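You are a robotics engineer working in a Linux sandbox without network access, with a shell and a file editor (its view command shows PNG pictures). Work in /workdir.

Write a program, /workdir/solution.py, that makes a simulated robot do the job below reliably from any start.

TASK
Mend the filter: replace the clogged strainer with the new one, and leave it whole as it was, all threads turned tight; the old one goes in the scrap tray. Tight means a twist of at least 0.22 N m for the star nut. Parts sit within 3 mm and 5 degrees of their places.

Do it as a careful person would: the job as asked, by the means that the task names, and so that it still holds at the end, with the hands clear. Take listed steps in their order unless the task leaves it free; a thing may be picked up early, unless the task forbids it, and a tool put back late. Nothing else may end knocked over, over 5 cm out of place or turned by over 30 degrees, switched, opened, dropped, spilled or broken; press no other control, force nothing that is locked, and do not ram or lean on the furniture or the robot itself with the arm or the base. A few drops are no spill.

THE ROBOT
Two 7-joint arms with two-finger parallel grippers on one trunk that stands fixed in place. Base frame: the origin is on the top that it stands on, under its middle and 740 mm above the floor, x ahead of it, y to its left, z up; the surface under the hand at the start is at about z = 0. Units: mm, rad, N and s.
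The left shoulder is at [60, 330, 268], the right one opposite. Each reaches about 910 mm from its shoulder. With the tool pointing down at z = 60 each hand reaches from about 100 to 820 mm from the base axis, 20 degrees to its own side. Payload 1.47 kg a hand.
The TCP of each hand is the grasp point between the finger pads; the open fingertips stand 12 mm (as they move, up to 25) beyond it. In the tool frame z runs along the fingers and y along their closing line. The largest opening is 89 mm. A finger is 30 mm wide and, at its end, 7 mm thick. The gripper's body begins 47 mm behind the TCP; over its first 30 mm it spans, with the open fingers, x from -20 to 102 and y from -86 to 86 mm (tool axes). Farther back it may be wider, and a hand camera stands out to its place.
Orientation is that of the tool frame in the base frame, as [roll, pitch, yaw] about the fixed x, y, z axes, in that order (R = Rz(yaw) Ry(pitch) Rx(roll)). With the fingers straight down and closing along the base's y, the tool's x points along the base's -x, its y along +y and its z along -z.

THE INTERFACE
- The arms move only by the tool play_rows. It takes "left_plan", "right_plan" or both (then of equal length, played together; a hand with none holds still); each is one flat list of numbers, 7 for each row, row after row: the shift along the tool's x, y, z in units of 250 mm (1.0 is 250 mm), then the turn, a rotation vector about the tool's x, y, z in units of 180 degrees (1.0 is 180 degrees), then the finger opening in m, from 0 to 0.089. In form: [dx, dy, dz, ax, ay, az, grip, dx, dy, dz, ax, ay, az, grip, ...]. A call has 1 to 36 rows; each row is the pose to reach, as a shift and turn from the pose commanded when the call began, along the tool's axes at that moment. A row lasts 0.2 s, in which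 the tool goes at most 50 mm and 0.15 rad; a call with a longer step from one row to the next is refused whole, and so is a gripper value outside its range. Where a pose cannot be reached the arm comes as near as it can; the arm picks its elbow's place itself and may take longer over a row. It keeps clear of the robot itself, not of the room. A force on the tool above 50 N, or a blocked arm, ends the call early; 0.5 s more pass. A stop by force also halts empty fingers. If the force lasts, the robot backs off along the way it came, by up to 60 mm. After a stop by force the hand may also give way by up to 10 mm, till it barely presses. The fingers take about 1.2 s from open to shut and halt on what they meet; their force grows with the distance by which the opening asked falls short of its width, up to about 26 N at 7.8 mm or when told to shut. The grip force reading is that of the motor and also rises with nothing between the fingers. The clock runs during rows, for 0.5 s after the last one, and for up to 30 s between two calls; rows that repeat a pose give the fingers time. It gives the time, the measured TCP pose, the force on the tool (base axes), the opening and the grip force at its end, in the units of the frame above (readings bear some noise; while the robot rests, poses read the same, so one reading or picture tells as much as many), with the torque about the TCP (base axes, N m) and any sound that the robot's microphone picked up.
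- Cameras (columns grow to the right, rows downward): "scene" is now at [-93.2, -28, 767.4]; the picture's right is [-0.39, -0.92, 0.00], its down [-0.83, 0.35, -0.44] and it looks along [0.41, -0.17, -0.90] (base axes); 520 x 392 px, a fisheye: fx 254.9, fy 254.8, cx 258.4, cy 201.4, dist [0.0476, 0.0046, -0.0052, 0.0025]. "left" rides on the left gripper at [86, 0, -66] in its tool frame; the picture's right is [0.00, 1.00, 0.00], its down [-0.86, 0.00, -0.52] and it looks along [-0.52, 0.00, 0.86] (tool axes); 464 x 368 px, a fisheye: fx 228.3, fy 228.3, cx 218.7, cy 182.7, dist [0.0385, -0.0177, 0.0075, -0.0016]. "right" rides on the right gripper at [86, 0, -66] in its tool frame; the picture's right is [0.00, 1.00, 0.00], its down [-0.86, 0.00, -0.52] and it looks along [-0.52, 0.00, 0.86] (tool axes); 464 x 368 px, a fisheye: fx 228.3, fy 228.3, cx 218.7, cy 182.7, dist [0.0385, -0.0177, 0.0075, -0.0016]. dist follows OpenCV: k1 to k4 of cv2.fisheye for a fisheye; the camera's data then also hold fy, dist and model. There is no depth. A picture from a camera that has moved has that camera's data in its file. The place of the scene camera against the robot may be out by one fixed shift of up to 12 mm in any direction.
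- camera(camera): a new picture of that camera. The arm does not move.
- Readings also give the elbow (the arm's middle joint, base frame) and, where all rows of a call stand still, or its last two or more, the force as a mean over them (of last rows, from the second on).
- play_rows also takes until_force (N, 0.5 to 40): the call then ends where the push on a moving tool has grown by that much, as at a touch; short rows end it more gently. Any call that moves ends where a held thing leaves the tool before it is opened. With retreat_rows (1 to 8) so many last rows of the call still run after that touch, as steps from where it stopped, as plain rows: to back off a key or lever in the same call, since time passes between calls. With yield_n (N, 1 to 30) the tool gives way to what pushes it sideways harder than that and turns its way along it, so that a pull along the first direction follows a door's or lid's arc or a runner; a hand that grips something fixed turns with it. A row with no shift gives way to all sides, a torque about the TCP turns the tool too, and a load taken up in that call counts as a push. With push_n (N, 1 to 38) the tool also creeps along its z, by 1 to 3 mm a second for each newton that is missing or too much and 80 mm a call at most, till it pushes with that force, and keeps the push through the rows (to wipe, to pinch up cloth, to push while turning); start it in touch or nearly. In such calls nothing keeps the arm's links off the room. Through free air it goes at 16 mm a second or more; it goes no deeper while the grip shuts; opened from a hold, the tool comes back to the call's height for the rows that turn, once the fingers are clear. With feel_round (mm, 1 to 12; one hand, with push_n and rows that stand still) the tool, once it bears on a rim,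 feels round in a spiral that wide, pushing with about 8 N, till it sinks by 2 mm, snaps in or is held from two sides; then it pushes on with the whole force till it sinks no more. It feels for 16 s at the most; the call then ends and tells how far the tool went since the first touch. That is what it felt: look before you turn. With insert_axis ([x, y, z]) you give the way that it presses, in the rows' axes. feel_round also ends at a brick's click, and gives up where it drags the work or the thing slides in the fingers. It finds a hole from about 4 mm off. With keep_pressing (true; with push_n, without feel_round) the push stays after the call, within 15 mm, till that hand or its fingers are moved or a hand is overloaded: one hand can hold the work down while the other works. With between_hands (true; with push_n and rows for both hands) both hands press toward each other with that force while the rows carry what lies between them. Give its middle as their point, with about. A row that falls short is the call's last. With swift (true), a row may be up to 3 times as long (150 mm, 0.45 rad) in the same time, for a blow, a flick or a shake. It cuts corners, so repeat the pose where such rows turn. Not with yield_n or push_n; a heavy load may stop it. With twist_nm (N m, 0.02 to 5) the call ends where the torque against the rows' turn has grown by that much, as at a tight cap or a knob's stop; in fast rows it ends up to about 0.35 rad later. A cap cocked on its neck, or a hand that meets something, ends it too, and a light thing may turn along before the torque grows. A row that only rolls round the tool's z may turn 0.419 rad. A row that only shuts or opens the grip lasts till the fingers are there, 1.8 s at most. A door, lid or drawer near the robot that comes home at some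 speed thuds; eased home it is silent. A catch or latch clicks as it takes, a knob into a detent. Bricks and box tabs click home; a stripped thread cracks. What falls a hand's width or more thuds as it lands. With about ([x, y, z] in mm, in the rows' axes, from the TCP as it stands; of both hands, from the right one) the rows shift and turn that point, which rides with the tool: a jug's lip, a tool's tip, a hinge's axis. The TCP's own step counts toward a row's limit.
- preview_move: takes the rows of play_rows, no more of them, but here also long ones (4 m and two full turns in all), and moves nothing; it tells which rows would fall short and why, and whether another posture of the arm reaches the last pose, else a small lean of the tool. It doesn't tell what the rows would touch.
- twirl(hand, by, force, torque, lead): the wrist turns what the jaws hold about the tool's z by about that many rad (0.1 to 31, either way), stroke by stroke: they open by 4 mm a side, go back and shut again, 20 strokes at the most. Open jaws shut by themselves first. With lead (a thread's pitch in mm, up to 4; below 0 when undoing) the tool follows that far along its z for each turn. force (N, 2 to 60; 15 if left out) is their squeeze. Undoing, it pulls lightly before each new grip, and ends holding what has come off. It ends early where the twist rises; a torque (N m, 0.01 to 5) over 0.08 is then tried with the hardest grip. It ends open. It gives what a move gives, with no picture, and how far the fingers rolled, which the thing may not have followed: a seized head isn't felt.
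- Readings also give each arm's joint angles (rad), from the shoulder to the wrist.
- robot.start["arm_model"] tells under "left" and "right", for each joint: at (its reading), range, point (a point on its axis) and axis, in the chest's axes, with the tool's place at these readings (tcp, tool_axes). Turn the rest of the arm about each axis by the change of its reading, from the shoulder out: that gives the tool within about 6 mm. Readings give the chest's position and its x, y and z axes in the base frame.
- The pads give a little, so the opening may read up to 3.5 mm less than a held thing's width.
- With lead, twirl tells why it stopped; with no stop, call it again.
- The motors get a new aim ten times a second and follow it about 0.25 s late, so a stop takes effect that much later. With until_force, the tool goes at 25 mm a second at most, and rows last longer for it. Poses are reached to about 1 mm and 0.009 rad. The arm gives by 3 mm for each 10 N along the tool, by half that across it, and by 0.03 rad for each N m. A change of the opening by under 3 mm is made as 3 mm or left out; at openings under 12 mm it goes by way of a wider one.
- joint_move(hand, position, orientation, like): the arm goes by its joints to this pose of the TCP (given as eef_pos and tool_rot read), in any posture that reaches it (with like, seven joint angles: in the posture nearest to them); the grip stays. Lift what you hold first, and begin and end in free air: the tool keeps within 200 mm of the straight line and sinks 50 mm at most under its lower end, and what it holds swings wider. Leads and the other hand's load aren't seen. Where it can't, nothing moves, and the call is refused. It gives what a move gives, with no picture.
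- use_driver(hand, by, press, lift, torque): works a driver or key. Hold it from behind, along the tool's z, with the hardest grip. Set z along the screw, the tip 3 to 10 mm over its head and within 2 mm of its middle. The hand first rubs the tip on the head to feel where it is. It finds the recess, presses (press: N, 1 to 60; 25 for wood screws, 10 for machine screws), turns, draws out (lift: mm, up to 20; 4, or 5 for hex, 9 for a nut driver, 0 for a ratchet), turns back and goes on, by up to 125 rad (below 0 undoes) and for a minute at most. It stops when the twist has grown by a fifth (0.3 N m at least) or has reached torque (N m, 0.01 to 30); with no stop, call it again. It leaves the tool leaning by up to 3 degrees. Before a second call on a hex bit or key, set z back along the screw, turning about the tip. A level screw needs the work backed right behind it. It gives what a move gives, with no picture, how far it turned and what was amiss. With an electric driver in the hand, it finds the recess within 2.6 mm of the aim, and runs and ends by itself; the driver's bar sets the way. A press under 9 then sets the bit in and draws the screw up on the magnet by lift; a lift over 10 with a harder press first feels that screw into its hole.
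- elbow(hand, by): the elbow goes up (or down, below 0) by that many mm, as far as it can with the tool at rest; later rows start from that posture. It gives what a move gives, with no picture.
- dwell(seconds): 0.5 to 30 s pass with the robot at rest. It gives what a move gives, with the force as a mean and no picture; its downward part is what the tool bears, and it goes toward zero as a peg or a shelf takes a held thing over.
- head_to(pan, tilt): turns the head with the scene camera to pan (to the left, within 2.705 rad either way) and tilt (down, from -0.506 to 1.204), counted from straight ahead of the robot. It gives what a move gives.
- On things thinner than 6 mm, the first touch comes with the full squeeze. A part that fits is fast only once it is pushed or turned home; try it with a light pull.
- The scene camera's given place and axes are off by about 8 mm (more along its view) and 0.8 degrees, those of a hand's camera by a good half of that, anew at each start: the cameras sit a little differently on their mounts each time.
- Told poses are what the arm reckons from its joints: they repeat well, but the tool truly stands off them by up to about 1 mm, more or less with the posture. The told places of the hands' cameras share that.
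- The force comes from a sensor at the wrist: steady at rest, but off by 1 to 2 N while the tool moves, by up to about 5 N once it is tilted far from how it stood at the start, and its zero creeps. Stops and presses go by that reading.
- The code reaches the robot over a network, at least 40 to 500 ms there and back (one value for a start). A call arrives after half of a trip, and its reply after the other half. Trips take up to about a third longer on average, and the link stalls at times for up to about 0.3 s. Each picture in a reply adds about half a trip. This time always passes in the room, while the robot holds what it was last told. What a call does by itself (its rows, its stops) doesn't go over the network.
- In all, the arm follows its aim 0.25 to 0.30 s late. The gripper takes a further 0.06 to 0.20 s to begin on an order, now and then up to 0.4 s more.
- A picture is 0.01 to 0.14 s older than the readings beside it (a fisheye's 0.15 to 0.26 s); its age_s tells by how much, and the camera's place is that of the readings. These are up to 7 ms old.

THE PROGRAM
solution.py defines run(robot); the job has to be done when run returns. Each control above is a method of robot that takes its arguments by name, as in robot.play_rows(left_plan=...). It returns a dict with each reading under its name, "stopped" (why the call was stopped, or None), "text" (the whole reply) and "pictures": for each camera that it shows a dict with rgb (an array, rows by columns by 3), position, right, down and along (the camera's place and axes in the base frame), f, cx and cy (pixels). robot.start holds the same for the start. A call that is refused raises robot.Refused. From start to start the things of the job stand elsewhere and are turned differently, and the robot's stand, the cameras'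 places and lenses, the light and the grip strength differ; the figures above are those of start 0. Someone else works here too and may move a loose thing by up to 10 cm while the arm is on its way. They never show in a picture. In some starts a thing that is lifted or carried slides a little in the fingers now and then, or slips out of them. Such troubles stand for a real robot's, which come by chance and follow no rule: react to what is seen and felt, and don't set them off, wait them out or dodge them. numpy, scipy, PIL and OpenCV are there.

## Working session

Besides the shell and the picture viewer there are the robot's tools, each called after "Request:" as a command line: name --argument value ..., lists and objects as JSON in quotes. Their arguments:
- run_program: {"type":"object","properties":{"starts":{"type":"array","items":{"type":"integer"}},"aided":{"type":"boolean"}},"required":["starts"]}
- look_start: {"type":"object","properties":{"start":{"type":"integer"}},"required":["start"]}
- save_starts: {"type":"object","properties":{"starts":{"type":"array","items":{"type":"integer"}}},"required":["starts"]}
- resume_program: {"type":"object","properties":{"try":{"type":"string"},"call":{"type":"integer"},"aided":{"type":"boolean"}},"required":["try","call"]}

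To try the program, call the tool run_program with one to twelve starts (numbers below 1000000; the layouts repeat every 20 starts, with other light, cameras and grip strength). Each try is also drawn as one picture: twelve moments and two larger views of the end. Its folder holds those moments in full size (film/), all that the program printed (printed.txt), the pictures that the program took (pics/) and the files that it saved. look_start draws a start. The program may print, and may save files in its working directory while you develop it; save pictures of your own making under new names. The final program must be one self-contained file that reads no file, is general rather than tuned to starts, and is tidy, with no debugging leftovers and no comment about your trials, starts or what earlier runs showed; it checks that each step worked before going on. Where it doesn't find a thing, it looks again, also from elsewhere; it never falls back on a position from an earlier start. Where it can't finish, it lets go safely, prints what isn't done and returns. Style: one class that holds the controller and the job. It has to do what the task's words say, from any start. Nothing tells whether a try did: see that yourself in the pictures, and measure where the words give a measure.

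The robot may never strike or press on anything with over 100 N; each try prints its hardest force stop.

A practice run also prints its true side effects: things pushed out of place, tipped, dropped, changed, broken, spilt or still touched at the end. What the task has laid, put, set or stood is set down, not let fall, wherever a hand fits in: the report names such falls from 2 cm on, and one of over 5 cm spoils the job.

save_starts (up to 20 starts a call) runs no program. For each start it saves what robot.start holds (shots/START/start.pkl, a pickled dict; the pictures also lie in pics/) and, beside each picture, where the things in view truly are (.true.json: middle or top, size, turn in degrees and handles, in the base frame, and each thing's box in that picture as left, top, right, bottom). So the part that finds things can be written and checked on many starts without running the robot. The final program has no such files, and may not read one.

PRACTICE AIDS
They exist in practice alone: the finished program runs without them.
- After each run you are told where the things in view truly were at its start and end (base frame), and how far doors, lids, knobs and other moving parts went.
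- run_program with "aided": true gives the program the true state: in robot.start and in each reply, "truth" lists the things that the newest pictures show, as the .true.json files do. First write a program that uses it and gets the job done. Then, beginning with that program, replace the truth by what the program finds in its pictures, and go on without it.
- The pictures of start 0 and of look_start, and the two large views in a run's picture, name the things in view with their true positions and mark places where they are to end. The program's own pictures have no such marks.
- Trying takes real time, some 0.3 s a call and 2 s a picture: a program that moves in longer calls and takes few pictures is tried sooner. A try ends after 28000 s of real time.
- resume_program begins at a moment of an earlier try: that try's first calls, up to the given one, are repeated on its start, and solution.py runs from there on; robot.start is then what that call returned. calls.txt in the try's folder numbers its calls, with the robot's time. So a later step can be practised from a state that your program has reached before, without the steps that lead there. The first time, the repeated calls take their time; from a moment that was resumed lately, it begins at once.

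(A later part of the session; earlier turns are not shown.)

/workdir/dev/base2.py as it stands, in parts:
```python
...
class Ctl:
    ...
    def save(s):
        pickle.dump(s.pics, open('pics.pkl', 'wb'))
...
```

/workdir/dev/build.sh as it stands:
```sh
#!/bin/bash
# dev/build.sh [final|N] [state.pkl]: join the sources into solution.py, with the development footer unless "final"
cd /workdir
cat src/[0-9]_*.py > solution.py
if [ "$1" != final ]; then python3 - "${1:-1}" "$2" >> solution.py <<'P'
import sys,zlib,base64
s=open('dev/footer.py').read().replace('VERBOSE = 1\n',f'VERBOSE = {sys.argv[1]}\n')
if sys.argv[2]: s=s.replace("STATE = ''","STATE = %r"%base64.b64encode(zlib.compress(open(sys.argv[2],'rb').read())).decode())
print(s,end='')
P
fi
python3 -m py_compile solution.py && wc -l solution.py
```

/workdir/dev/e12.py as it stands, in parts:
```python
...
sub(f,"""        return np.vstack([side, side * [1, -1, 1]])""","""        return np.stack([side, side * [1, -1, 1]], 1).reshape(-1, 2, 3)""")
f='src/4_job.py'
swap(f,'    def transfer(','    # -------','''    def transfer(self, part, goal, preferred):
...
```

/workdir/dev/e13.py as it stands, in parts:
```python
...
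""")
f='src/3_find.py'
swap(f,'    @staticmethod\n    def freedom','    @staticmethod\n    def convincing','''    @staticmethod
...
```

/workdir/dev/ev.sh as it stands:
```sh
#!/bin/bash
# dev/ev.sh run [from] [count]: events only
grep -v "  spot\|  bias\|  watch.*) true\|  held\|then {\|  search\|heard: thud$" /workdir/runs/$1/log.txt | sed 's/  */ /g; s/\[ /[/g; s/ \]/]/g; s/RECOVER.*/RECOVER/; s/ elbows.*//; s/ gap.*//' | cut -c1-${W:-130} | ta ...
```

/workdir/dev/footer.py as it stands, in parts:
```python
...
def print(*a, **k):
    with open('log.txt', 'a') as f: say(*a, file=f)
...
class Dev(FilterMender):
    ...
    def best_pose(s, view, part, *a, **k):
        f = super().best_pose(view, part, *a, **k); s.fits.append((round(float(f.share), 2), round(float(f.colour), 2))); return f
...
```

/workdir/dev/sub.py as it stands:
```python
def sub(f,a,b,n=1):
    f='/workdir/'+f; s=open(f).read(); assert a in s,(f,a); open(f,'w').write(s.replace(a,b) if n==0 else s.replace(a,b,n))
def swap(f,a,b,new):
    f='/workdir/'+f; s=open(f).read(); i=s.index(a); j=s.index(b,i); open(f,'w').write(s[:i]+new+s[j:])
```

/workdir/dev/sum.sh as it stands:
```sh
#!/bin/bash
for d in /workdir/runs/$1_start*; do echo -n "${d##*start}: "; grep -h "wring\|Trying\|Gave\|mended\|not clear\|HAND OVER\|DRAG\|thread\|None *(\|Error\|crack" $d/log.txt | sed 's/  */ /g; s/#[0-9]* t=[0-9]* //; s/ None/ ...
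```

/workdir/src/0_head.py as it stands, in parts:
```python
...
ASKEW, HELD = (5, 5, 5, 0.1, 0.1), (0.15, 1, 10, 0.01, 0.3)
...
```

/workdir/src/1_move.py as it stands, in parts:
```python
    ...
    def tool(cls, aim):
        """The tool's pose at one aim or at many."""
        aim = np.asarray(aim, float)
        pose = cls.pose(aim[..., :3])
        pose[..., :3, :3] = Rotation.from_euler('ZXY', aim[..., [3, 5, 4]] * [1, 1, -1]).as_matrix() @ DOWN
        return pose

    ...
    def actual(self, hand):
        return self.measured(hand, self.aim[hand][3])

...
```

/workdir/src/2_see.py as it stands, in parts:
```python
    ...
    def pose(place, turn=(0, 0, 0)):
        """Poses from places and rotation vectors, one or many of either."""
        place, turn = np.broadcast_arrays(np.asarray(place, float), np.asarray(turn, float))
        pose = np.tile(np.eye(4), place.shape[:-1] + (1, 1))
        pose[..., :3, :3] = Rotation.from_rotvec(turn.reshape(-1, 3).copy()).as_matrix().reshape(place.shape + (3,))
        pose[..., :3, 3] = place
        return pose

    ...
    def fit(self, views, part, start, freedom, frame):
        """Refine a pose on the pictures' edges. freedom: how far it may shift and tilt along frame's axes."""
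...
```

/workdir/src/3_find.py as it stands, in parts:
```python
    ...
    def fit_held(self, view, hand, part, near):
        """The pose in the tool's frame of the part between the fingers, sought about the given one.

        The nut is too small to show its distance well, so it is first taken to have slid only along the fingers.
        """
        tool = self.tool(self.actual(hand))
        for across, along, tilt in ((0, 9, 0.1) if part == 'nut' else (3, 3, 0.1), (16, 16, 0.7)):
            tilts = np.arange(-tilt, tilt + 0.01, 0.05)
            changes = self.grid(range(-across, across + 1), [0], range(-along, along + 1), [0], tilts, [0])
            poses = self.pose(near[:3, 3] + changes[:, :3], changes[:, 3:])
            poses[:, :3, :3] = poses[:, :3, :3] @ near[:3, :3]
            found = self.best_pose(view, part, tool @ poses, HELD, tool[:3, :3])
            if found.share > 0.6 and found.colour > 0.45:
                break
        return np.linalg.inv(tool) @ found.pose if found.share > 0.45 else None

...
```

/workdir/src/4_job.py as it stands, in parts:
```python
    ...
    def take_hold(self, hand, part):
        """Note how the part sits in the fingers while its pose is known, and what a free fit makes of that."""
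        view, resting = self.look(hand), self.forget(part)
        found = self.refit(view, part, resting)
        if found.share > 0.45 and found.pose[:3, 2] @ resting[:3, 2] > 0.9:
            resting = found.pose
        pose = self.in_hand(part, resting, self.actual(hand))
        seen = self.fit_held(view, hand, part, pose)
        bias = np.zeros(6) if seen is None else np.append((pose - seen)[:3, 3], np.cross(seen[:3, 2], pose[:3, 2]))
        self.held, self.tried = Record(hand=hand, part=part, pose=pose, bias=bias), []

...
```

```bash
cd /workdir && awk '/^#191 /,/^#368 /' runs/037_start123/log.txt | cut -c1-190 | sed 's/  */ /g'; ls runs/037_start123/pics | sed -n 60,130p | grep png | tr '\n' ' '
```

```text
#191 t=301 choose left [227.32 284.76 72.01 0.66 0. -0. ] elbows [-111.0, 450.1, 480.2] [-113.1, -446.1, 479.9]
#194 t=305 watch new l [227.19 285.14 35.98] 0.0 (0.87, 1.0) true None
#197 t=310 watch new l [227.48 285.53 35.91] 0.0 (0.87, 0.97) true None
#200 t=314 watch new l [227.8 285.89 35.87] 0.0 (0.76, 0.52) true None
#204 t=318 hold new [-0.03 -0.03 -0.48] [-0.15 -0.08] mid [228.53 286.18 35.88] true None gap 37.6 27.0 F [-0.25 0.42 0.7 ] [(0.75, 0.41), (0.75, 0.41), (0.48, 0.79)]
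#204 t=318 bias [ 1.99 0.13 -9.53 -0.29 2.19 -0. ]
#206 t=321 choose left [289.31 199.77 220.52 0. 0. 0. ] elbows [-74.9, 586.8, 335.1] [-113.1, -446.0, 480.0]
#210 t=325 held new [ 1.03 -0.21 -8.86] [-3. -0.6] mid [285.99 200.21 198.81] true None gap 37.6 26.4 F [0.15 0.42 0.17] [(0.78, 0.98)]
#216 t=337 held new [-0.88 -0.34 -8.22] [-6.96 -1.06] mid [288.51 200.21 84.35] true None gap 37.6 26.8 F [0.17 0.18 0.47] [(0.26, 0.83), (0.69, 0.83)]
#219 t=344 held new [-0.78 -0.5 -8.84] [-6.96 -0.97] mid [287.78 200.1 191.36] true None gap 37.6 26.6 F [-0.22 0.43 0.22] [(0.52, 0.59), (0.79, 0.95)]
#225 t=357 held new [-2.66 -0.42 -8.39] [-10.82 -0.9 ] mid [287.89 199.71 84.14] true None gap 37.6 26.7 F [0.09 0.71 0.43] [(0.28, 0.73), (0.7, 0.71)]
#228 t=363 held new [-1.58 -0.46 -9.27] [-10.45 -0.92] mid [287.05 199.87 191.27] true None gap 37.6 26.4 F [-0.01 0.36 0.14] [(0.56, 0.61), (0.84, 0.91)]
#234 t=376 held new [ 3.42 -0.74 -11.4 ] [-10.11 -1.26] mid [284.68 199.97 86.51] true None gap 37.2 26.2 F [-0.18 0.5 0.43] [(0.45, 0.09), (0.5, 0.75)]
#237 t=382 held new [ -1.66 -0.79 -10.34] [-15.65 -1.25] mid [286.91 200. 191.05] true None gap 37.2 26.4 F [0.22 0.54 0.32] [(0.45, 0.28), (0.81, 0.78)]
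#243 t=393 held new [ 6.3 -0.85 -13.18] [-10.71 -1.37] mid [283.55 201.47 95.53] true None gap 36.8 25.3 F [0.06 0.39 0.25] [(0.43, 0.11), (0.47, 0.7)]
#246 t=400 held new [ 6.28 -0.87 -13.25] [-10.65 -1.42] mid [283.59 201.33 190.5 ] true None gap 36.8 25.0 F [-0.2 0.64 0.15] [(0.35, 0.5), (0.54, 0.87)]
#251 t=407 held new [ 5.31 -1.27 -12.29] [-10.98 -1.43] mid [286.96 199.66 141.04] true None gap 36.8 25.1 F [-4.44 0.14 0.19] [(0.3, 0.53), (0.55, 0.8)]
#254 t=412 held new [ -0.71 -1.33 -10.31] [-17.04 -1.73] mid [291.17 199.67 191.01] true None gap 36.8 24.7 F [0.17 0.42 0.15] [(0.38, 0.59), (0.56, 0.79)]
#260 t=422 held new [ -0.71 -1.33 -10.31] [-17.04 -1.73] mid [288.35 198.25 94.87] true None gap 36.8 25.5 F [0.12 0.54 0.12] [(0.41, 0.13), (0.42, 0.68)]
#263 t=429 held new [ 6.26 -1.41 -13.49] [-11.68 -1.59] mid [284.54 198.33 192.01] true None gap 36.8 25.3 F [-0.04 0.35 0.31] [(0.47, 0.1), (0.55, 0.85)]
#268 t=436 held new [ 0.21 -1.46 -11.16] [-17.87 -1.83] mid [292.39 200.27 166.78] true None gap 36.8 25.3 F [-3.22 -0.19 -0.04] [(0.28, 0.5), (0.56, 0.8)]
#271 t=440 held new [ 0.17 -1.87 -11.31] [-18.03 -2.05] mid [293.87 199.81 191.3 ] true None gap 36.8 25.1 F [-0.03 0.32 -0.14] [(0.44, 0.11), (0.57, 0.77)]
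#276 t=448 held new [ -0.86 -1.59 -11.04] [-20.28 -2.12] mid [288.88 201.04 153.15] true None gap 36.8 24.7 F [-3.79 0.47 0.23] [(0.49, 0.1), (0.58, 0.66)]
#279 t=452 held new [ 1.1 -1.61 -11.44] [-18.22 -2.04] mid [289.69 201.89 190.84] true None gap 36.8 25.2 F [-0.3 0.5 0.25] [(0.48, 0.11), (0.48, 0.78)]
#284 t=460 held new [ -1.93 -1.79 -10.55] [-21.15 -1.94] mid [288.59 201.36 145.21] true None gap 36.8 25.1 F [-4.58 -2.06 0.28] [(0.46, 0.1), (0.63, 0.59)]
#287 t=464 held new [ -1.97 -1.54 -10.83] [-21.58 -1.91] mid [289.99 202.39 191.38] true None gap 36.8 25.0 F [0.06 0.24 0.64] [(0.49, 0.11), (0.61, 0.63)]
#293 t=475 held new [ -1.97 -1.54 -10.83] [-21.58 -1.91] mid [287.48 201.28 94.9 ] true None gap 36.8 25.2 F [-0.38 0.53 0.37] [(0.48, 0.06), (0.13, 0.9)]
#296 t=482 held new [ -1.97 -1.54 -10.83] [-21.58 -1.91] mid [287.68 201.68 191. ] true None gap 36.8 24.5 F [-0.04 0.32 0.22] [(0.44, 0.11), (0.43, 0.8)]
#302 t=493 held new [ -1.97 -1.54 -10.83] [-21.58 -1.91] mid [286.98 199.18 93.6 ] true None gap 36.8 25.2 F [-0.02 0.42 0.51] [(0.53, 0.12), (0.36, 0.73)]
#305 t=499 held new [ 4.02 -1.39 -12.18] [-15.88 -1.6 ] mid [284.81 200.02 190.59] true None gap 36.8 24.9 F [-0.25 0.73 0.36] [(0.46, 0.1), (0.46, 0.79)]
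#310 t=506 held new [ 4.04 -0.88 -11.54] [-16. -1.41] mid [286.56 198.42 142.13] true None gap 36.8 25.0 F [-3.51 0.41 -0.06] [(0.35, 0.48), (0.49, 0.81)]
#313 t=511 held new [ 4.04 -0.7 -12.25] [-15.85 -1.37] mid [288.17 198.38 191.58] true None gap 36.8 24.8 F [0.03 0.4 0.34] [(0.34, 0.46), (0.47, 0.77)]
#318 t=517 held new [ 4.04 -1.06 -11.87] [-16.04 -1.13] mid [288.1 197.52 157.13] true None gap 36.8 25.2 F [-2.18 2.33 0.52] [(0.32, 0.47), (0.47, 0.8)]
#321 t=521 held new [ 4.03 -0.85 -12.15] [-15.95 -1.15] mid [289.47 197.24 191.27] true None gap 36.8 25.0 F [-0.08 0.73 0.62] [(0.34, 0.46), (0.47, 0.77)]
#326 t=528 held new [ 4.03 -0.85 -12.15] [-15.95 -1.15] mid [289.79 198.62 158.52] true None gap 36.8 24.7 F [-3.08 0.05 0.9 ] [(0.3, 0.46), (0.45, 0.79)]
#328 t=531 choose left [347.25 50.13 67.45 0. 0.28 0. ] elbows [36.7, 577.0, 433.0] [-113.1, -446.1, 480.9]
#332 t=535 held new [ 3.07 -1.06 -11.52] [-17.82 -1.58] mid [340.88 49.94 61.75] true None gap 36.8 24.7 F [0.1 0.3 0.31] [(0.31, 0.48), (0.46, 0.82)]
#339 t=543 watch new l [342.4 49.51 35.94] 0.0 (0.87, 1.0) true None
#340 t=543 choose left [342.41 49.49 71.94 0. 0. 0. ] elbows [104.8, 358.1, 560.8] [-112.9, -446.0, 480.9]
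#343 t=546 watch new l [341.99 49.33 35.92] 0.0 (0.9, 1.0) true None
#346 t=550 watch new l [342.46 49.37 35.85] 0.0 (0.86, 1.0) true None
#349 t=554 watch new l [342.4 49.47 35.78] 0.0 (0.78, 1.0) true None
#353 t=558 hold new [ 0.44 -0.4 0.15] [-0.05 0.01] mid [342.54 49.21 35.75] true None gap 36.8 26.5 F [0.17 0.43 0.87] [(0.76, 0.82), (0.8, 0.81)]
#353 t=558 bias [ 0.07 0.2 -0.05 0.27 -0.18 -0. ]
#355 t=560 choose left [289.78 200.2 221.15 0. 0. 0. ] elbows [99.9, 299.2, 561.0] [-112.9, -446.0, 480.9]
#359 t=564 held new [-0.48 -0.44 0.91] [-0.59 0.04] mid [289.69 199.41 189.69] true None gap 36.8 27.1 F [0.22 0.54 0.33] [(0.8, 0.97)]
#364 t=576 held new [ 0.52 -0.49 -0.1 ] [0.04 0.06] mid [288.99 199.89 76.2 ] true None gap 36.8 27.6 F [0.15 0.79 1.03] [(0.67, 0.87)]
#368 t=580 watch new l [289.37 199.94 75.97] 0.0 (0.8, 0.92) true None
165_left.png 168_left.png 173_left.png 180_left.png 187_left.png 194_right.png 198_right.png 201_right.png 205_right.png 212_right.png 219_right.png 223_scene.png 227_left.png 230_left.png 233_left.png 238_left.png 244_left.png 251_left.png 254_left.png 261_left.png 264_left.png 271_left.png 274_left.png 280_left.png 284_left.png 289_left.png 292_left.png 299_left.png 302_left.png 307_left.png 310_left.png 316_left.png 319_left.png 324_left.png 327_left.png 334_left.png 
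```

```bash
cd /workdir && grep -h "bias \[" runs/03[3579]_start*/log.txt | sed 's/.*bias//; s/[][]//g' | python3 -c "
import sys,numpy as np
np.set_printoptions(precision=2,suppress=True,linewidth=200)
a=np.array([[float(x) for x in l.split()] for l in sys.stdin]); n=np.linalg.norm(a[:,:3],axis=1); t=np.linalg.norm(a[:,3:],axis=1)
print(len(a)); print(np.sort(n)[-25:]); print(np.sort(t)[-25:])
"; grep -h -B1 "bias \[" runs/03[3579]_start*/log.txt | grep hold | grep -E "\), \(.*\), \(.*\), \(" | sed 's/  */ /g; s/mid.*F \[[^]]*\]//' | cut -c1-200 | head -20; echo; grep -h " held " runs/03[3579]_start*/log.txt | grep "), (" | sed 's/  */ /g; s/mid.*F \[[^]]*\]//' | cut -c1-200 | wc -l; sed -n 222,240p runs/037_start123/calls.txt
```

```text
197
[1.37 1.37 1.39 1.4  1.41 1.43 1.43 1.44 1.46 1.46 1.48 1.51 1.54 1.59 1.85 2.46 2.59 2.6  2.69 2.72 2.72 2.79 2.85 3.02 9.74]
[0.7  0.71 0.71 0.72 0.73 0.73 0.75 0.76 0.77 0.79 0.79 0.8  0.84 0.86 0.87 0.87 0.92 0.98 0.99 1.05 1.18 1.23 1.28 1.55 2.21]
#203 t=350 hold dome [-47.18 -0.4 11.68] [-57.29 -0.14]  [(0.66, 0.45), (0.6, 0.46), (0.56, 0.48), (0.36, 0.78)]
#184 t=355 hold dome [-80.45 -1.1 10.53] [-57.29 -0.92]  [(0.57, 0.51), (0.56, 0.55), (0.46, 0.71), (0.45, 0.89)]

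36
222 353.2 s play_rows
223 355.5 s play_rows
224 356.6 s dwell
225 356.6 s camera
226 362.2 s play_rows
227 363.3 s dwell
228 363.3 s camera
229 364.9 s play_rows
230 369.5 s play_rows
231 372.3 s play_rows
232 374.5 s play_rows
233 375.5 s dwell
234 375.6 s camera
235 381.1 s play_rows
236 382.2 s dwell
237 382.2 s camera
238 383.9 s play_rows
239 388.5 s play_rows
240 390.7 s play_rows
```

```bash
cd /workdir && python3 - <<'E'
from PIL import Image
fs=['227','230','233','238','244','251']
ims=[Image.open(f'runs/037_start123/pics/{f}_left.png') for f in fs]
W,H=ims[0].size
o=Image.new('RGB',(W*3,H*2))
for i,im in enumerate(ims): o.paste(im,((i%3)*W,(i//3)*H))
o.save('my/z.png')
E
```

```text
(no output)
```

View /workdir/my/z.png

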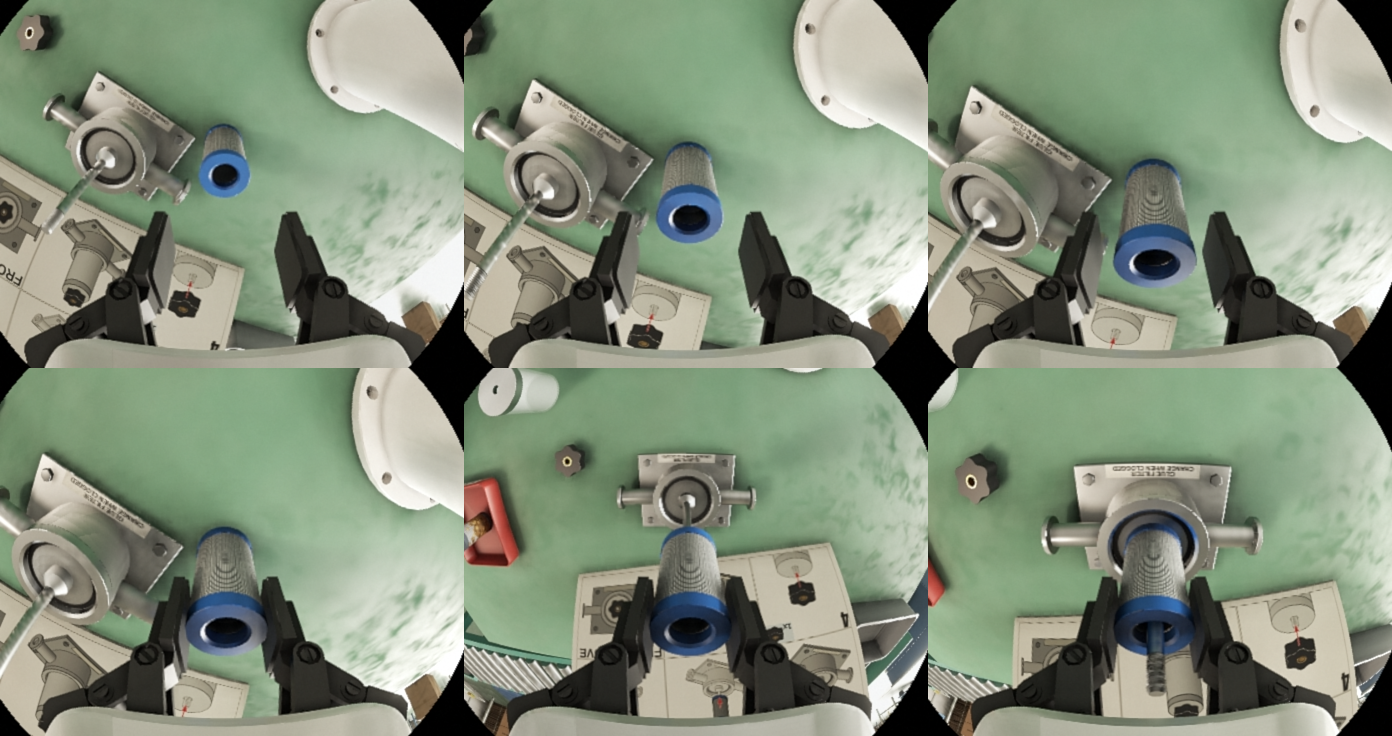

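```bash
cd /workdir && grep -H " held \| hold " runs/0[23][0-9]_start*/log.txt | python3 -c "
import sys,re
for l in sys.stdin:
    f=eval(l[l.rindex('[('):]) if '[(' in l else []
    if ' hold ' in l: f=f[(2 if (' nut ' in l or ' dome ' in l) else 1):]
    if len(f)==2:
        s=[a+0.5*min(b,0.8) for a,b in f]
        if s[0]>s[1] and f[0][0]>0.45: print(l[5:18], re.sub(' +',' ',l.split(':',1)[1])[:150].split(' gap')[0], f)
" | tail -30
```

```text
024_start12/l #278 t=462 held dome [ 8.37 0.21 -12.77] [-2.54 0.71] mid [273.81 49.06 164.33] true (283 49 159 t3 y-102) [(0.5, 0.78), (0.47, 0.81)]
024_start12/l #281 t=467 held dome [-4.58 0.88 -4.31] [4.32 0.55] mid [291.01 50.42 191.49] true (283 50 196 t3 y-102) [(0.5, 0.75), (0.47, 0.79)]
024_start12/l #289 t=480 held dome [ 8.45 0.5 -12.93] [-0.72 1.26] mid [274.19 49.95 200.16] true (282 50 195 t1 y-102) [(0.54, 0.78), (0.34, 0.79)]
024_start12/l #297 t=492 held dome [ 9.44 0.42 -20.87] [7.26 1.24] mid [296.72 49.36 199.2 ] true (299 50 186 t1 y-103) [(0.52, 0.79), (0.44, 0.67)]
024_start3/lo #202 t=397 held new [ 6.6 0.41 -0.69] [ 5.74 -0.75] mid [288.13 201.11 77.15] true (289 200 76 t0 y142) [(0.6, 0.78), (0.45, 0.82)]
024_start7/lo #253 t=407 hold dome [-47.85 -1.27 -1.45] [-57.27 0.21] mid [135.97 -69.67 26.79] true (137 -70 28 t90 y1) [(0.58, 0.5), (0.42, 0.64)]
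024_start8/lo #112 t=221 held nut [0.57 0.35 9.32] [ 0.13 -0.32] mid [160.35 9.66 33.68] true (160 9 33 t0 y112) [(0.77, 0.45), (0.26, 0.76)]
024_start9/lo #112 t=221 held nut [0.27 0.18 9.04] [-0.09 -0.03] mid [159.95 10.15 34.26] true (160 10 34 t0 y113) [(0.88, 0.41), (0.3, 0.82)]
024_start9/lo #323 t=658 hold dome [-46.97 -0.31 -0.04] [-57.29 0.07] mid [345.36 -56.63 28.22] true (344 -57 28 t90 y-36) [(0.55, 0.58), (0.4, 0.64)]
027_start14/l #207 t=328 hold nut [-24.6 0.88 2.85] [-55.27 0.91] mid [143.14 46.68 19.86] true (142 49 20 t90 y-126) [(0.7, 0.37), (0.59, 0.39)]
027_start14/l #212 t=338 held nut [-25.61 -0.3 2.99] [-55.5 0.9] mid [349.39 72.89 339.55] true (349 72 339 t105 y-7) [(0.69, 0.19), (0.57, 0.17)]
027_start14/l #230 t=376 held nut [-0.5 -0.09 17.56] [-0.17 0.97] mid [ 380.48 -130.8 34.45] true (380 -130 35 t178 y72) [(0.6, 0.06), (0.43, 0.27)]
029_start27/l #275 t=720 hold dome [-47.95 -0.34 11.49] [-57.28 0.51] mid [262.41 -15.47 27.19] true (263 -15 28 t90 y-17) [(0.58, 0.5), (0.28, 0.95)]
029_start27/l #474 t=1243 hold dome [-48.21 0.8 12.55] [-57.29 -0.26] mid [ 416.1 -362.64 27.46] true (417 -363 28 t90 y-176) [(0.6, 0.49), (0.31, 0.83)]
029_start28/l #148 t=298 hold nut [-28.44 -0.96 19.02] [-56.84 -1.48] mid [150.01 137.69 10.36] true (151 141 9 t180 y173) [(0.61, 0.35), (0.43, 0.4)]
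029_start28/l #153 t=311 held nut [-28.44 -0.96 19.02] [-56.84 -1.48] mid [348.99 70.51 325.24] true (349 67 325 t165 y29) [(0.53, -0.05), (0.34, 0.25)]
029_start28/l #481 t=1069 held new [-43.65 -0.76 11.45] [-57.29 -0.1 ] mid [349.76 82.47 332.57] true (350 83 333 t90 y179) [(0.5, 0.91), (0.42, 0.93)]
029_start28/l #566 t=1247 held dome [-47.71 -0.54 10.56] [-57.29 -0.8 ] mid [350.26 -87.39 333.49] true (350 -88 333 t90 y180) [(0.58, 0.5), (0.34, 0.69)]
029_start28/l #644 t=1387 held nut [-0.07 -0.32 9.43] [-0.1 0.21] mid [291.32 49.26 163.97] true (290 49 164 t0 y120) [(0.81, 0.4), (0.31, 0.52)]
029_start28/l #650 t=1395 held nut [-0.07 -0.32 9.43] [-0.1 0.21] mid [291.22 49.3 149.07] true (290 48 149 t0 y120) [(0.88, 0.43), (0.29, 0.7)]
030_start29/l #163 t=276 hold nut [-25.18 0.31 11.74] [-57.3 -0.13] mid [58.88 72.54 20.29] true (59 73 19 t90 y118) [(0.72, 0.27), (0.47, 0.35)]
030_start29/l #168 t=283 held nut [-25.18 0.31 11.74] [-57.3 -0.13] mid [350.32 74.6 332.81] true (350 75 332 t90 y-179) [(0.61, 0.01), (0.35, 0.4)]
030_start30/l #161 t=278 held nut [ 1.43 -0.28 5.34] [43.08 -0.2 ] mid [ 327.88 -150.06 58.23] true (341 -150 46 t94 y94) [(0.89, 0.23), (0.87, 0.23)]
030_start30/l #463 t=768 held dome [-55.8 -0.7 13.09] [-57.19 -0.37] mid [349.17 79.16 328.92] true (350 87 333 t90 y0) [(0.59, 0.5), (0.48, 0.56)]
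033_start107/ #203 t=350 hold dome [-47.18 -0.4 11.68] [-57.29 -0.14] mid [291.81 10.87 27.85] true None [(0.56, 0.48), (0.36, 0.78)]
035_start112/ #119 t=230 held nut [-0.22 -0.3 9. ] [-0.12 -0.09] mid [159.75 10.17 35.1 ] true None [(0.88, 0.43), (0.27, 0.88)]
036_start112/ #77 t=552 held dome [-47.15 0.86 11.81] [-57.29 0.23] mid [350.97 88.46 332.59] true (351 88 333 t90 y0) [(0.49, 0.47), (0.29, 0.76)]
037_start123/ #204 t=318 hold new [-0.03 -0.03 -0.48] [-0.15 -0.08] mid [228.53 286.18 35.88] true None [(0.75, 0.41), (0.48, 0.79)]
037_start126/ #272 t=453 held nut [-0.55 0.21 9.89] [0.8 0. ] mid [289.92 99.59 148.01] true None [(0.81, 0.44), (0.29, 0.77)]
037_start128/ #211 t=337 held new [-1.28 0.23 8.35] [ 2.92 -0.73] mid [293.78 50.88 67.55] true None [(0.6, 0.69), (0.5, 0.77)]
```

```bash
cd /workdir && python3 - <<'E'
import sys; sys.path.insert(0,'dev')
from sub import *
sub('src/3_find.py','''        tool = self.tool(self.actual(hand))
        for across,''','''        tool, fits = self.tool(self.actual(hand)), []
        for across,''')
sub('src/3_find.py','''            found = self.best_pose(view, part, tool @ poses, HELD, tool[:3, :3])
            if found.share > 0.6 and found.colour > 0.45:
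                break
''','''            fits.append(self.best_pose(view, part, tool @ poses, HELD, tool[:3, :3]))
            if fits[-1].share > 0.6 and fits[-1].colour > 0.45:
                break
        found = max(fits, key=lambda fit: fit.score)
''')
sub('src/4_job.py','''        bias = np.zeros(6) if seen is None else np.append((pose - seen)[:3, 3], np.cross(seen[:3, 2], pose[:3, 2]))
''','''        agrees = seen is not None and np.linalg.norm((pose - seen)[:3, 3]) < 4
        bias = np.append((pose - seen)[:3, 3], np.cross(seen[:3, 2], pose[:3, 2])) if agrees else np.zeros(6)
''')
E
dev/build.sh 1 && awk 'length>120' src/*.py; cp -r src old/src_040
```

```text
1461 solution.py
```

```bash
cd /workdir && for d in runs/03[357]_start*; do echo -n "${d##*start}:$(grep END $d/log.txt | cut -d' ' -f1)/$(grep -c Trying $d/log.txt)/$(grep -c ' held ' $d/log.txt) "; done
```

```text
100:#337/0/12 101:#352/1/12 102:#327/0/9 103:#398/1/10 104:#440/1/12 105:#341/0/12 106:#353/0/11 107:#475/2/16 108:#328/0/9 109:#337/0/11 110:#331/0/9 111:#324/0/12 112:#441/1/6 113:#563/0/3 114:#337/0/14 115:#317/0/10 116:#313/0/9 117:#333/0/9 118:#329/0/9 119:#311/0/9 113:#337/0/14 120:#402/1/18 121:#317/0/10 122:#339/0/13 123:#466/0/38 124:#272/23/3 125:#318/0/9 126:#317/0/9 127:#368/1/10 128:#327/0/12 129:#317/0/9 130:#356/1/10 
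```

Request:
run_program --starts '[131,132,133,134,135,136,137,138,139,140,143,144]'

```text
start 131: the program ran to its end; ended at 825 s after 428 calls; force stops 0; side effects: none; picture: runs/040_start131/film.png
truly, at the start (base frame, mm): strainer middle [145.0, 191.0, 36.0], turned -104.0 degrees; filter dome middle [290.0, 50.0, 85.0], turned -90.0 degrees; star nut middle [290.0, 50.0, 139.0], turned -90.0 degrees; clogged strainer middle [290.0, 50.0, 76.0], turned -90.0 degrees; scrap top [320.0, -310.0, 4.0], turned -90.0 degrees; leaflet middle [533.0, 103.0, 133.0], turned -107.0 degrees; scrap tray middle [320.0, -310.0, 18.0], turned -90.0 degrees
truly, at the end (base frame, mm): strainer middle [290.0, 50.0, 76.0], turned -134.0 degrees; filter dome middle [289.0, 49.0, 85.0], turned -105.0 degrees; star nut middle [290.0, 50.0, 139.0], turned -114.0 degrees; clogged strainer middle [325.0, -298.0, 40.0], turned -107.0 degrees; scrap top [320.0, -310.0, 4.0], turned -90.0 degrees; scrap tray middle [320.0, -310.0, 18.0], turned -90.0 degrees; parts tub middle [600.0, 500.0, 35.0], turned -3.0 degrees

start 132: the program ran to its end; ended at 878 s after 494 calls; force stops 0; side effects: none; picture: runs/040_start132/film.png
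truly, at the start (base frame, mm): strainer middle [339.0, 140.0, 36.0], turned -100.0 degrees; filter dome middle [290.0, 50.0, 85.0], turned -90.0 degrees; star nut middle [290.0, 50.0, 139.0], turned -90.0 degrees; clogged strainer middle [290.0, 50.0, 76.0], turned -90.0 degrees; scrap top [320.0, -310.0, 4.0], turned -90.0 degrees; leaflet middle [582.0, 134.0, 133.0], turned -84.0 degrees; scrap tray middle [320.0, -310.0, 18.0], turned -90.0 degrees
truly, at the end (base frame, mm): strainer middle [290.0, 50.0, 76.0], turned 109.0 degrees; filter dome middle [290.0, 50.0, 85.0], turned 165.0 degrees; star nut middle [290.0, 50.0, 139.0], turned -112.0 degrees; clogged strainer middle [322.0, -303.0, 40.0], turned -107.0 degrees; scrap top [320.0, -310.0, 4.0], turned -90.0 degrees; scrap tray middle [320.0, -310.0, 18.0], turned -90.0 degrees; parts tub middle [600.0, 500.0, 35.0], turned -3.0 degrees

start 133: the program ran to its end; ended at 694 s after 383 calls; force stops 0; side effects: none; picture: runs/040_start133/film.png
truly, at the start (base frame, mm): strainer middle [348.0, 256.0, 36.0], turned 99.0 degrees; filter dome middle [290.0, 150.0, 85.0], turned -90.0 degrees; star nut middle [290.0, 150.0, 139.0], turned -90.0 degrees; clogged strainer middle [290.0, 150.0, 76.0], turned -90.0 degrees; scrap top [320.0, -210.0, 4.0], turned -90.0 degrees; leaflet middle [540.0, 20.0, 133.0], turned -88.0 degrees; scrap tray middle [320.0, -210.0, 18.0], turned -90.0 degrees
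truly, at the end (base frame, mm): strainer middle [290.0, 150.0, 76.0], turned 97.0 degrees; filter dome middle [290.0, 151.0, 85.0], turned -94.0 degrees; star nut middle [290.0, 150.0, 139.0], turned -76.0 degrees; clogged strainer middle [327.0, -210.0, 40.0], turned -90.0 degrees; scrap top [320.0, -210.0, 4.0], turned -90.0 degrees; scrap tray middle [320.0, -210.0, 18.0], turned -90.0 degrees

start 134: the program ran to its end; ended at 573 s after 318 calls; force stops 0; side effects: none; picture: runs/040_start134/film.png
truly, at the start (base frame, mm): strainer middle [218.0, 168.0, 36.0], turned 44.0 degrees; filter dome middle [290.0, 0.0, 85.0], turned -90.0 degrees; star nut middle [290.0, 0.0, 139.0], turned -90.0 degrees; clogged strainer middle [290.0, 0.0, 76.0], turned -90.0 degrees; scrap top [320.0, -360.0, 4.0], turned -90.0 degrees; leaflet middle [564.0, 90.0, 133.0], turned -85.0 degrees; scrap tray middle [320.0, -360.0, 18.0], turned -90.0 degrees
truly, at the end (base frame, mm): strainer middle [290.0, 0.0, 76.0], turned 45.0 degrees; filter dome middle [290.0, -1.0, 85.0], turned -90.0 degrees; star nut middle [290.0, 0.0, 139.0], turned -111.0 degrees; clogged strainer middle [319.0, -349.0, 40.0], turned -112.0 degrees; scrap top [320.0, -360.0, 4.0], turned -90.0 degrees; scrap tray middle [320.0, -360.0, 18.0], turned -90.0 degrees; parts tub middle [600.0, 450.0, 35.0], turned -3.0 degrees

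start 135: the program ran to its end; ended at 642 s after 305 calls; force stops 0; side effects: none; picture: runs/040_start135/film.png
truly, at the start (base frame, mm): strainer middle [247.0, 327.0, 36.0], turned -160.0 degrees; filter dome middle [240.0, 200.0, 85.0], turned -90.0 degrees; star nut middle [240.0, 200.0, 139.0], turned -90.0 degrees; clogged strainer middle [240.0, 200.0, 76.0], turned -90.0 degrees; scrap top [270.0, -160.0, 4.0], turned -90.0 degrees; leaflet middle [537.0, 158.0, 133.0], turned -85.0 degrees; scrap tray middle [270.0, -160.0, 18.0], turned -90.0 degrees
truly, at the end (base frame, mm): strainer middle [240.0, 200.0, 76.0], turned 178.0 degrees; filter dome middle [240.0, 199.0, 85.0], turned -89.0 degrees; star nut middle [240.0, 200.0, 139.0], turned -115.0 degrees; clogged strainer middle [265.0, -160.0, 40.0], turned -90.0 degrees; scrap top [270.0, -160.0, 4.0], turned -90.0 degrees; scrap tray middle [270.0, -160.0, 18.0], turned -90.0 degrees

start 136: the program ran to its end; ended at 562 s after 306 calls; force stops 0; side effects: none; picture: runs/040_start136/film.png
truly, at the start (base frame, mm): strainer middle [376.0, 407.0, 36.0], turned -124.0 degrees; filter dome middle [290.0, 150.0, 85.0], turned -90.0 degrees; star nut middle [290.0, 150.0, 139.0], turned -90.0 degrees; clogged strainer middle [290.0, 150.0, 76.0], turned -90.0 degrees; scrap top [320.0, -210.0, 4.0], turned -90.0 degrees; leaflet middle [527.0, 126.0, 133.0], turned -107.0 degrees; scrap tray middle [320.0, -210.0, 18.0], turned -90.0 degrees
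truly, at the end (base frame, mm): strainer middle [290.0, 150.0, 76.0], turned -160.0 degrees; filter dome middle [289.0, 150.0, 85.0], turned -90.0 degrees; star nut middle [290.0, 150.0, 139.0], turned -114.0 degrees; clogged strainer middle [322.0, -206.0, 40.0], turned -91.0 degrees; scrap top [320.0, -210.0, 4.0], turned -90.0 degrees; scrap tray middle [320.0, -210.0, 18.0], turned -90.0 degrees

start 137: the program ran to its end; ended at 652 s after 354 calls; force stops 0; side effects: none; picture: runs/040_start137/film.png
truly, at the start (base frame, mm): strainer middle [204.0, 370.0, 36.0], turned -50.0 degrees; filter dome middle [290.0, 200.0, 85.0], turned -90.0 degrees; star nut middle [290.0, 200.0, 139.0], turned -90.0 degrees; clogged strainer middle [290.0, 200.0, 76.0], turned -90.0 degrees; scrap top [320.0, -160.0, 4.0], turned -90.0 degrees; leaflet middle [541.0, 166.0, 133.0], turned -97.0 degrees; scrap tray middle [320.0, -160.0, 18.0], turned -90.0 degrees; parts tub middle [600.0, 650.0, 35.0], turned -3.0 degrees
truly, at the end (base frame, mm): strainer middle [289.0, 200.0, 76.0], turned -91.0 degrees; filter dome middle [290.0, 201.0, 85.0], turned -97.0 degrees; star nut middle [290.0, 200.0, 139.0], turned -114.0 degrees; clogged strainer middle [327.0, -150.0, 40.0], turned -90.0 degrees; scrap top [320.0, -160.0, 4.0], turned -90.0 degrees; scrap tray middle [320.0, -160.0, 18.0], turned -90.0 degrees; leaflet middle [541.0, 166.0, 133.0], turned -97.0 degrees

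start 138: the program ran to its end; ended at 669 s after 384 calls; force stops 0; side effects: none; picture: runs/040_start138/film.png
truly, at the start (base frame, mm): strainer middle [186.0, 14.0, 36.0], turned -123.0 degrees; filter dome middle [240.0, 100.0, 85.0], turned -90.0 degrees; star nut middle [240.0, 100.0, 139.0], turned -90.0 degrees; clogged strainer middle [240.0, 100.0, 76.0], turned -90.0 degrees; scrap top [270.0, -260.0, 4.0], turned -90.0 degrees; leaflet middle [522.0, 102.0, 133.0], turned -93.0 degrees; scrap tray middle [270.0, -260.0, 18.0], turned -90.0 degrees
truly, at the end (base frame, mm): strainer middle [239.0, 100.0, 76.0], turned -156.0 degrees; filter dome middle [240.0, 100.0, 85.0], turned -95.0 degrees; star nut middle [240.0, 100.0, 139.0], turned -108.0 degrees; clogged strainer middle [276.0, -253.0, 40.0], turned -93.0 degrees; scrap top [270.0, -260.0, 4.0], turned -90.0 degrees; scrap tray middle [270.0, -260.0, 18.0], turned -90.0 degrees; parts tub middle [550.0, 550.0, 35.0], turned -3.0 degrees

start 139: the program ran to its end; ended at 1091 s after 593 calls; force stops 0; side effects: none; picture: runs/040_start139/film.png
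truly, at the start (base frame, mm): strainer middle [291.0, 333.0, 36.0], turned -13.0 degrees; filter dome middle [290.0, 50.0, 85.0], turned -90.0 degrees; star nut middle [290.0, 50.0, 139.0], turned -90.0 degrees; clogged strainer middle [290.0, 50.0, 76.0], turned -90.0 degrees; scrap top [320.0, -310.0, 4.0], turned -90.0 degrees; leaflet middle [516.0, 39.0, 133.0], turned -75.0 degrees; scrap tray middle [320.0, -310.0, 18.0], turned -90.0 degrees
truly, at the end (base frame, mm): strainer middle [391.0, 80.0, 18.0], turned -165.0 degrees; filter dome middle [361.0, -110.0, 45.0], turned -87.0 degrees; star nut middle [161.0, 10.0, 9.0], turned 107.0 degrees; clogged strainer middle [314.0, -308.0, 40.0], turned -108.0 degrees; scrap top [320.0, -310.0, 4.0], turned -90.0 degrees; leaflet middle [516.0, 39.0, 133.0], turned -75.0 degrees; scrap tray middle [320.0, -310.0, 18.0], turned -90.0 degrees
           ~~~~~~~~~~~^^^^^^^^^^^
  File "solution.py", line 1443, in search
    if s.searches > 40: raise KeyError('searches')
                        ^^^^^^^^^^^^^^^^^^^^^^^^^^
KeyError: 'searches'

start 140: the program ran to its end; ended at 577 s after 339 calls; force stops 0; side effects: none; picture: runs/040_start140/film.png
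truly, at the start (base frame, mm): strainer middle [101.0, 130.0, 36.0], turned -90.0 degrees; filter dome middle [240.0, 50.0, 85.0], turned -90.0 degrees; star nut middle [240.0, 50.0, 139.0], turned -90.0 degrees; clogged strainer middle [240.0, 50.0, 76.0], turned -90.0 degrees; scrap top [270.0, -310.0, 4.0], turned -90.0 degrees; leaflet middle [512.0, 33.0, 133.0], turned -89.0 degrees; scrap tray middle [270.0, -310.0, 18.0], turned -90.0 degrees
truly, at the end (base frame, mm): strainer middle [240.0, 50.0, 76.0], turned -90.0 degrees; filter dome middle [240.0, 50.0, 85.0], turned -90.0 degrees; star nut middle [240.0, 50.0, 139.0], turned -109.0 degrees; clogged strainer middle [277.0, -305.0, 40.0], turned -101.0 degrees; scrap top [270.0, -310.0, 4.0], turned -90.0 degrees; scrap tray middle [270.0, -310.0, 18.0], turned -90.0 degrees; parts tub middle [550.0, 500.0, 35.0], turned -3.0 degrees

start 143: the program ran to its end; ended at 716 s after 344 calls; force stops 0; side effects: none; picture: runs/040_start143/film.png
truly, at the start (base frame, mm): strainer middle [228.0, 285.0, 36.0], turned -179.0 degrees; filter dome middle [290.0, 200.0, 85.0], turned -90.0 degrees; star nut middle [290.0, 200.0, 139.0], turned -90.0 degrees; clogged strainer middle [290.0, 200.0, 76.0], turned -90.0 degrees; scrap top [320.0, -160.0, 4.0], turned -90.0 degrees; leaflet middle [490.0, 242.0, 133.0], turned -81.0 degrees; parts tub middle [600.0, 650.0, 35.0], turned -3.0 degrees; scrap tray middle [320.0, -160.0, 18.0], turned -90.0 degrees
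truly, at the end (base frame, mm): strainer middle [290.0, 200.0, 76.0], turned 144.0 degrees; filter dome middle [290.0, 199.0, 85.0], turned -87.0 degrees; star nut middle [290.0, 200.0, 139.0], turned -159.0 degrees; clogged strainer middle [323.0, -165.0, 40.0], turned -90.0 degrees; scrap top [320.0, -160.0, 4.0], turned -90.0 degrees; leaflet middle [490.0, 242.0, 133.0], turned -81.0 degrees; scrap tray middle [320.0, -160.0, 18.0], turned -90.0 degrees

start 144: the program ran to its end; ended at 1642 s after 851 calls; force stops 0; side effects: none; picture: runs/040_start144/film.png
truly, at the start (base frame, mm): strainer middle [151.0, 225.0, 36.0], turned 145.0 degrees; filter dome middle [290.0, 50.0, 85.0], turned -90.0 degrees; star nut middle [290.0, 50.0, 139.0], turned -90.0 degrees; clogged strainer middle [290.0, 50.0, 76.0], turned -90.0 degrees; scrap top [320.0, -310.0, 4.0], turned -90.0 degrees; leaflet middle [532.0, 19.0, 133.0], turned -74.0 degrees; scrap tray middle [320.0, -310.0, 18.0], turned -90.0 degrees
truly, at the end (base frame, mm): strainer middle [289.0, 50.0, 76.0], turned -105.0 degrees; filter dome middle [290.0, 50.0, 85.0], turned -72.0 degrees; star nut middle [290.0, 50.0, 139.0], turned -123.0 degrees; clogged strainer middle [323.0, -308.0, 40.0], turned -169.0 degrees; scrap top [320.0, -310.0, 4.0], turned -90.0 degrees; scrap tray middle [320.0, -310.0, 18.0], turned -90.0 degrees; parts tub middle [600.0, 500.0, 35.0], turned -3.0 degrees
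```

```bash
cd /workdir; dev/sum.sh 040 | cut -c1-520; W=170 dev/ev.sh 040_start139 14 45
```

```text
131: dome slipped.|HAND OVER|watch new l (0.0, 0.0)|thread False False|thread True True|wring 0.428 5 28.1|The filter is mended.|
132: watch dome l (0.15, 0.07)|watch dome l (0.23, 0.43)|HAND OVER|thread False True|wring 0.388 4 27.6|The filter is mended.|
133: star nut slipped.|HAND OVER|thread False True|wring 0.440 13 26.2|The filter is mended.|
134: thread False False|thread True True|wring 0.457 5 28.3|The filter is mended.|
135: thread False True|wring 0.382 4 27.9|The filter is mended.|
136: thread False True|wring 0.443 5 27.3|The filter is mended.|
137: thread False True|wring 0.412 4 27.6|The filter is mended.|
138: watch dome l (0.1, 0.22)|dome slipped.|HAND OVER|thread False True|wring 0.417 14 24.4|The filter is mended.|
139: new strainer slipped.|DRAG new|Trying again: no hand can get at the new strainer.|DRAG new|Trying again: no hand can get at the new strainer.|DRAG new|Trying again: no hand can get at the new strainer.|DRAG new|Trying again: no hand can get at the new strainer.|DRAG new|Trying again: no hand can get at the new strainer.|DRAG new|Trying again: no hand can get at the new strainer.|DRAG new|Trying again: no hand can get at the new strainer.|DRAG new|Trying again: no hand can get at the new strainer.|DRAG new|Tryi
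140: watch nut l (0.16, -0.26)|thread False True|wring 0.385 14 24.3|The filter is mended.|
143: star nut slipped.|thread False True|wring 0.402 13 27.9|The filter is mended.|
144: watch new r (0.0, 0.0)|right hand was stopped: out of reach.|thread False True|wring 0.437 5 28.3|The filter is mended.|
#142 t=241 choose left [359.76 -109.54 88.24 0. -0. 0.]
#153 t=255 STEP scrap
#155 t=260 choose right [289.79 49.19 112. 0. 0. -0.]
#168 t=278 hold old [0.34 -0.4 0.15] [0.2 0.09] mid [291.58 48.8 75.75] true None
#170 t=284 choose right [315.46 -308.67 82.15 -0.32 -0. 0.]
#184 t=300 STEP transfer new filter
#185 t=300 choose left [291.37 331.61 71.98 0.41 0. -0.]
#198 t=318 hold new [0.51 -0.24 0.46] [-0. 0.03] mid [291.63 332.17 35.74] true None
#200 t=320 choose left [290.3 49.45 221.46 0. 0. 0.]
 #201 t=323.4 stopped: stopped in row 11 (left hand): the held thing left the tool; the commanded pose is now the measured one | heard: thud, thud
Trying again: the new strainer slipped out of the fingers.
#201 t=323 RECOVER
#216 t=346 FOUND new [392.7 78.9 19.] 90.2 0.62 0.96 true None
#225 t=363 FOUND dome [362. -110.3 45.1] 0.0 0.8 0.93 true None
#233 t=377 FOUND nut [161.8 9.5 9.] 0.0 0.92 0.49 true None
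#233 t=377 choose None None
#233 t=377 DRAG new None None
#233 t=377 choose None None
#233 t=377 choose None None
#233 t=377 choose None None
#233 t=377 choose None None
#233 t=377 choose None None
#233 t=377 choose None None
#233 t=377 choose None None
#233 t=377 choose None None
Trying again: no hand can get at the new strainer.
#233 t=377 RECOVER
#245 t=403 FOUND new [392.4 78.7 18.6] 89.6 0.62 0.99 true None
#254 t=420 FOUND dome [361.8 -110.3 45.1] 0.0 0.85 1.0 true None
#262 t=434 FOUND nut [161.9 9.5 9.] 0.0 0.9 0.5 true None
#262 t=434 choose None None
#262 t=434 DRAG new None None
#262 t=434 choose None None
#262 t=434 choose None None
#262 t=434 choose None None
#262 t=434 choose None None
#262 t=434 choose None None
#262 t=434 choose None None
#262 t=434 choose None None
#262 t=434 choose None None
Trying again: no hand can get at the new strainer.
#262 t=434 RECOVER
#274 t=460 FOUND new [392.3 78.7 18.7] 89.7 0.64 0.98 true None
#283 t=477 FOUND dome [361.9 -110.5 45.1] 0.0 0.72 0.93 true None
#291 t=491 FOUND nut [161.7 9.5 9.] 0.0 0.9 0.51 true None
```

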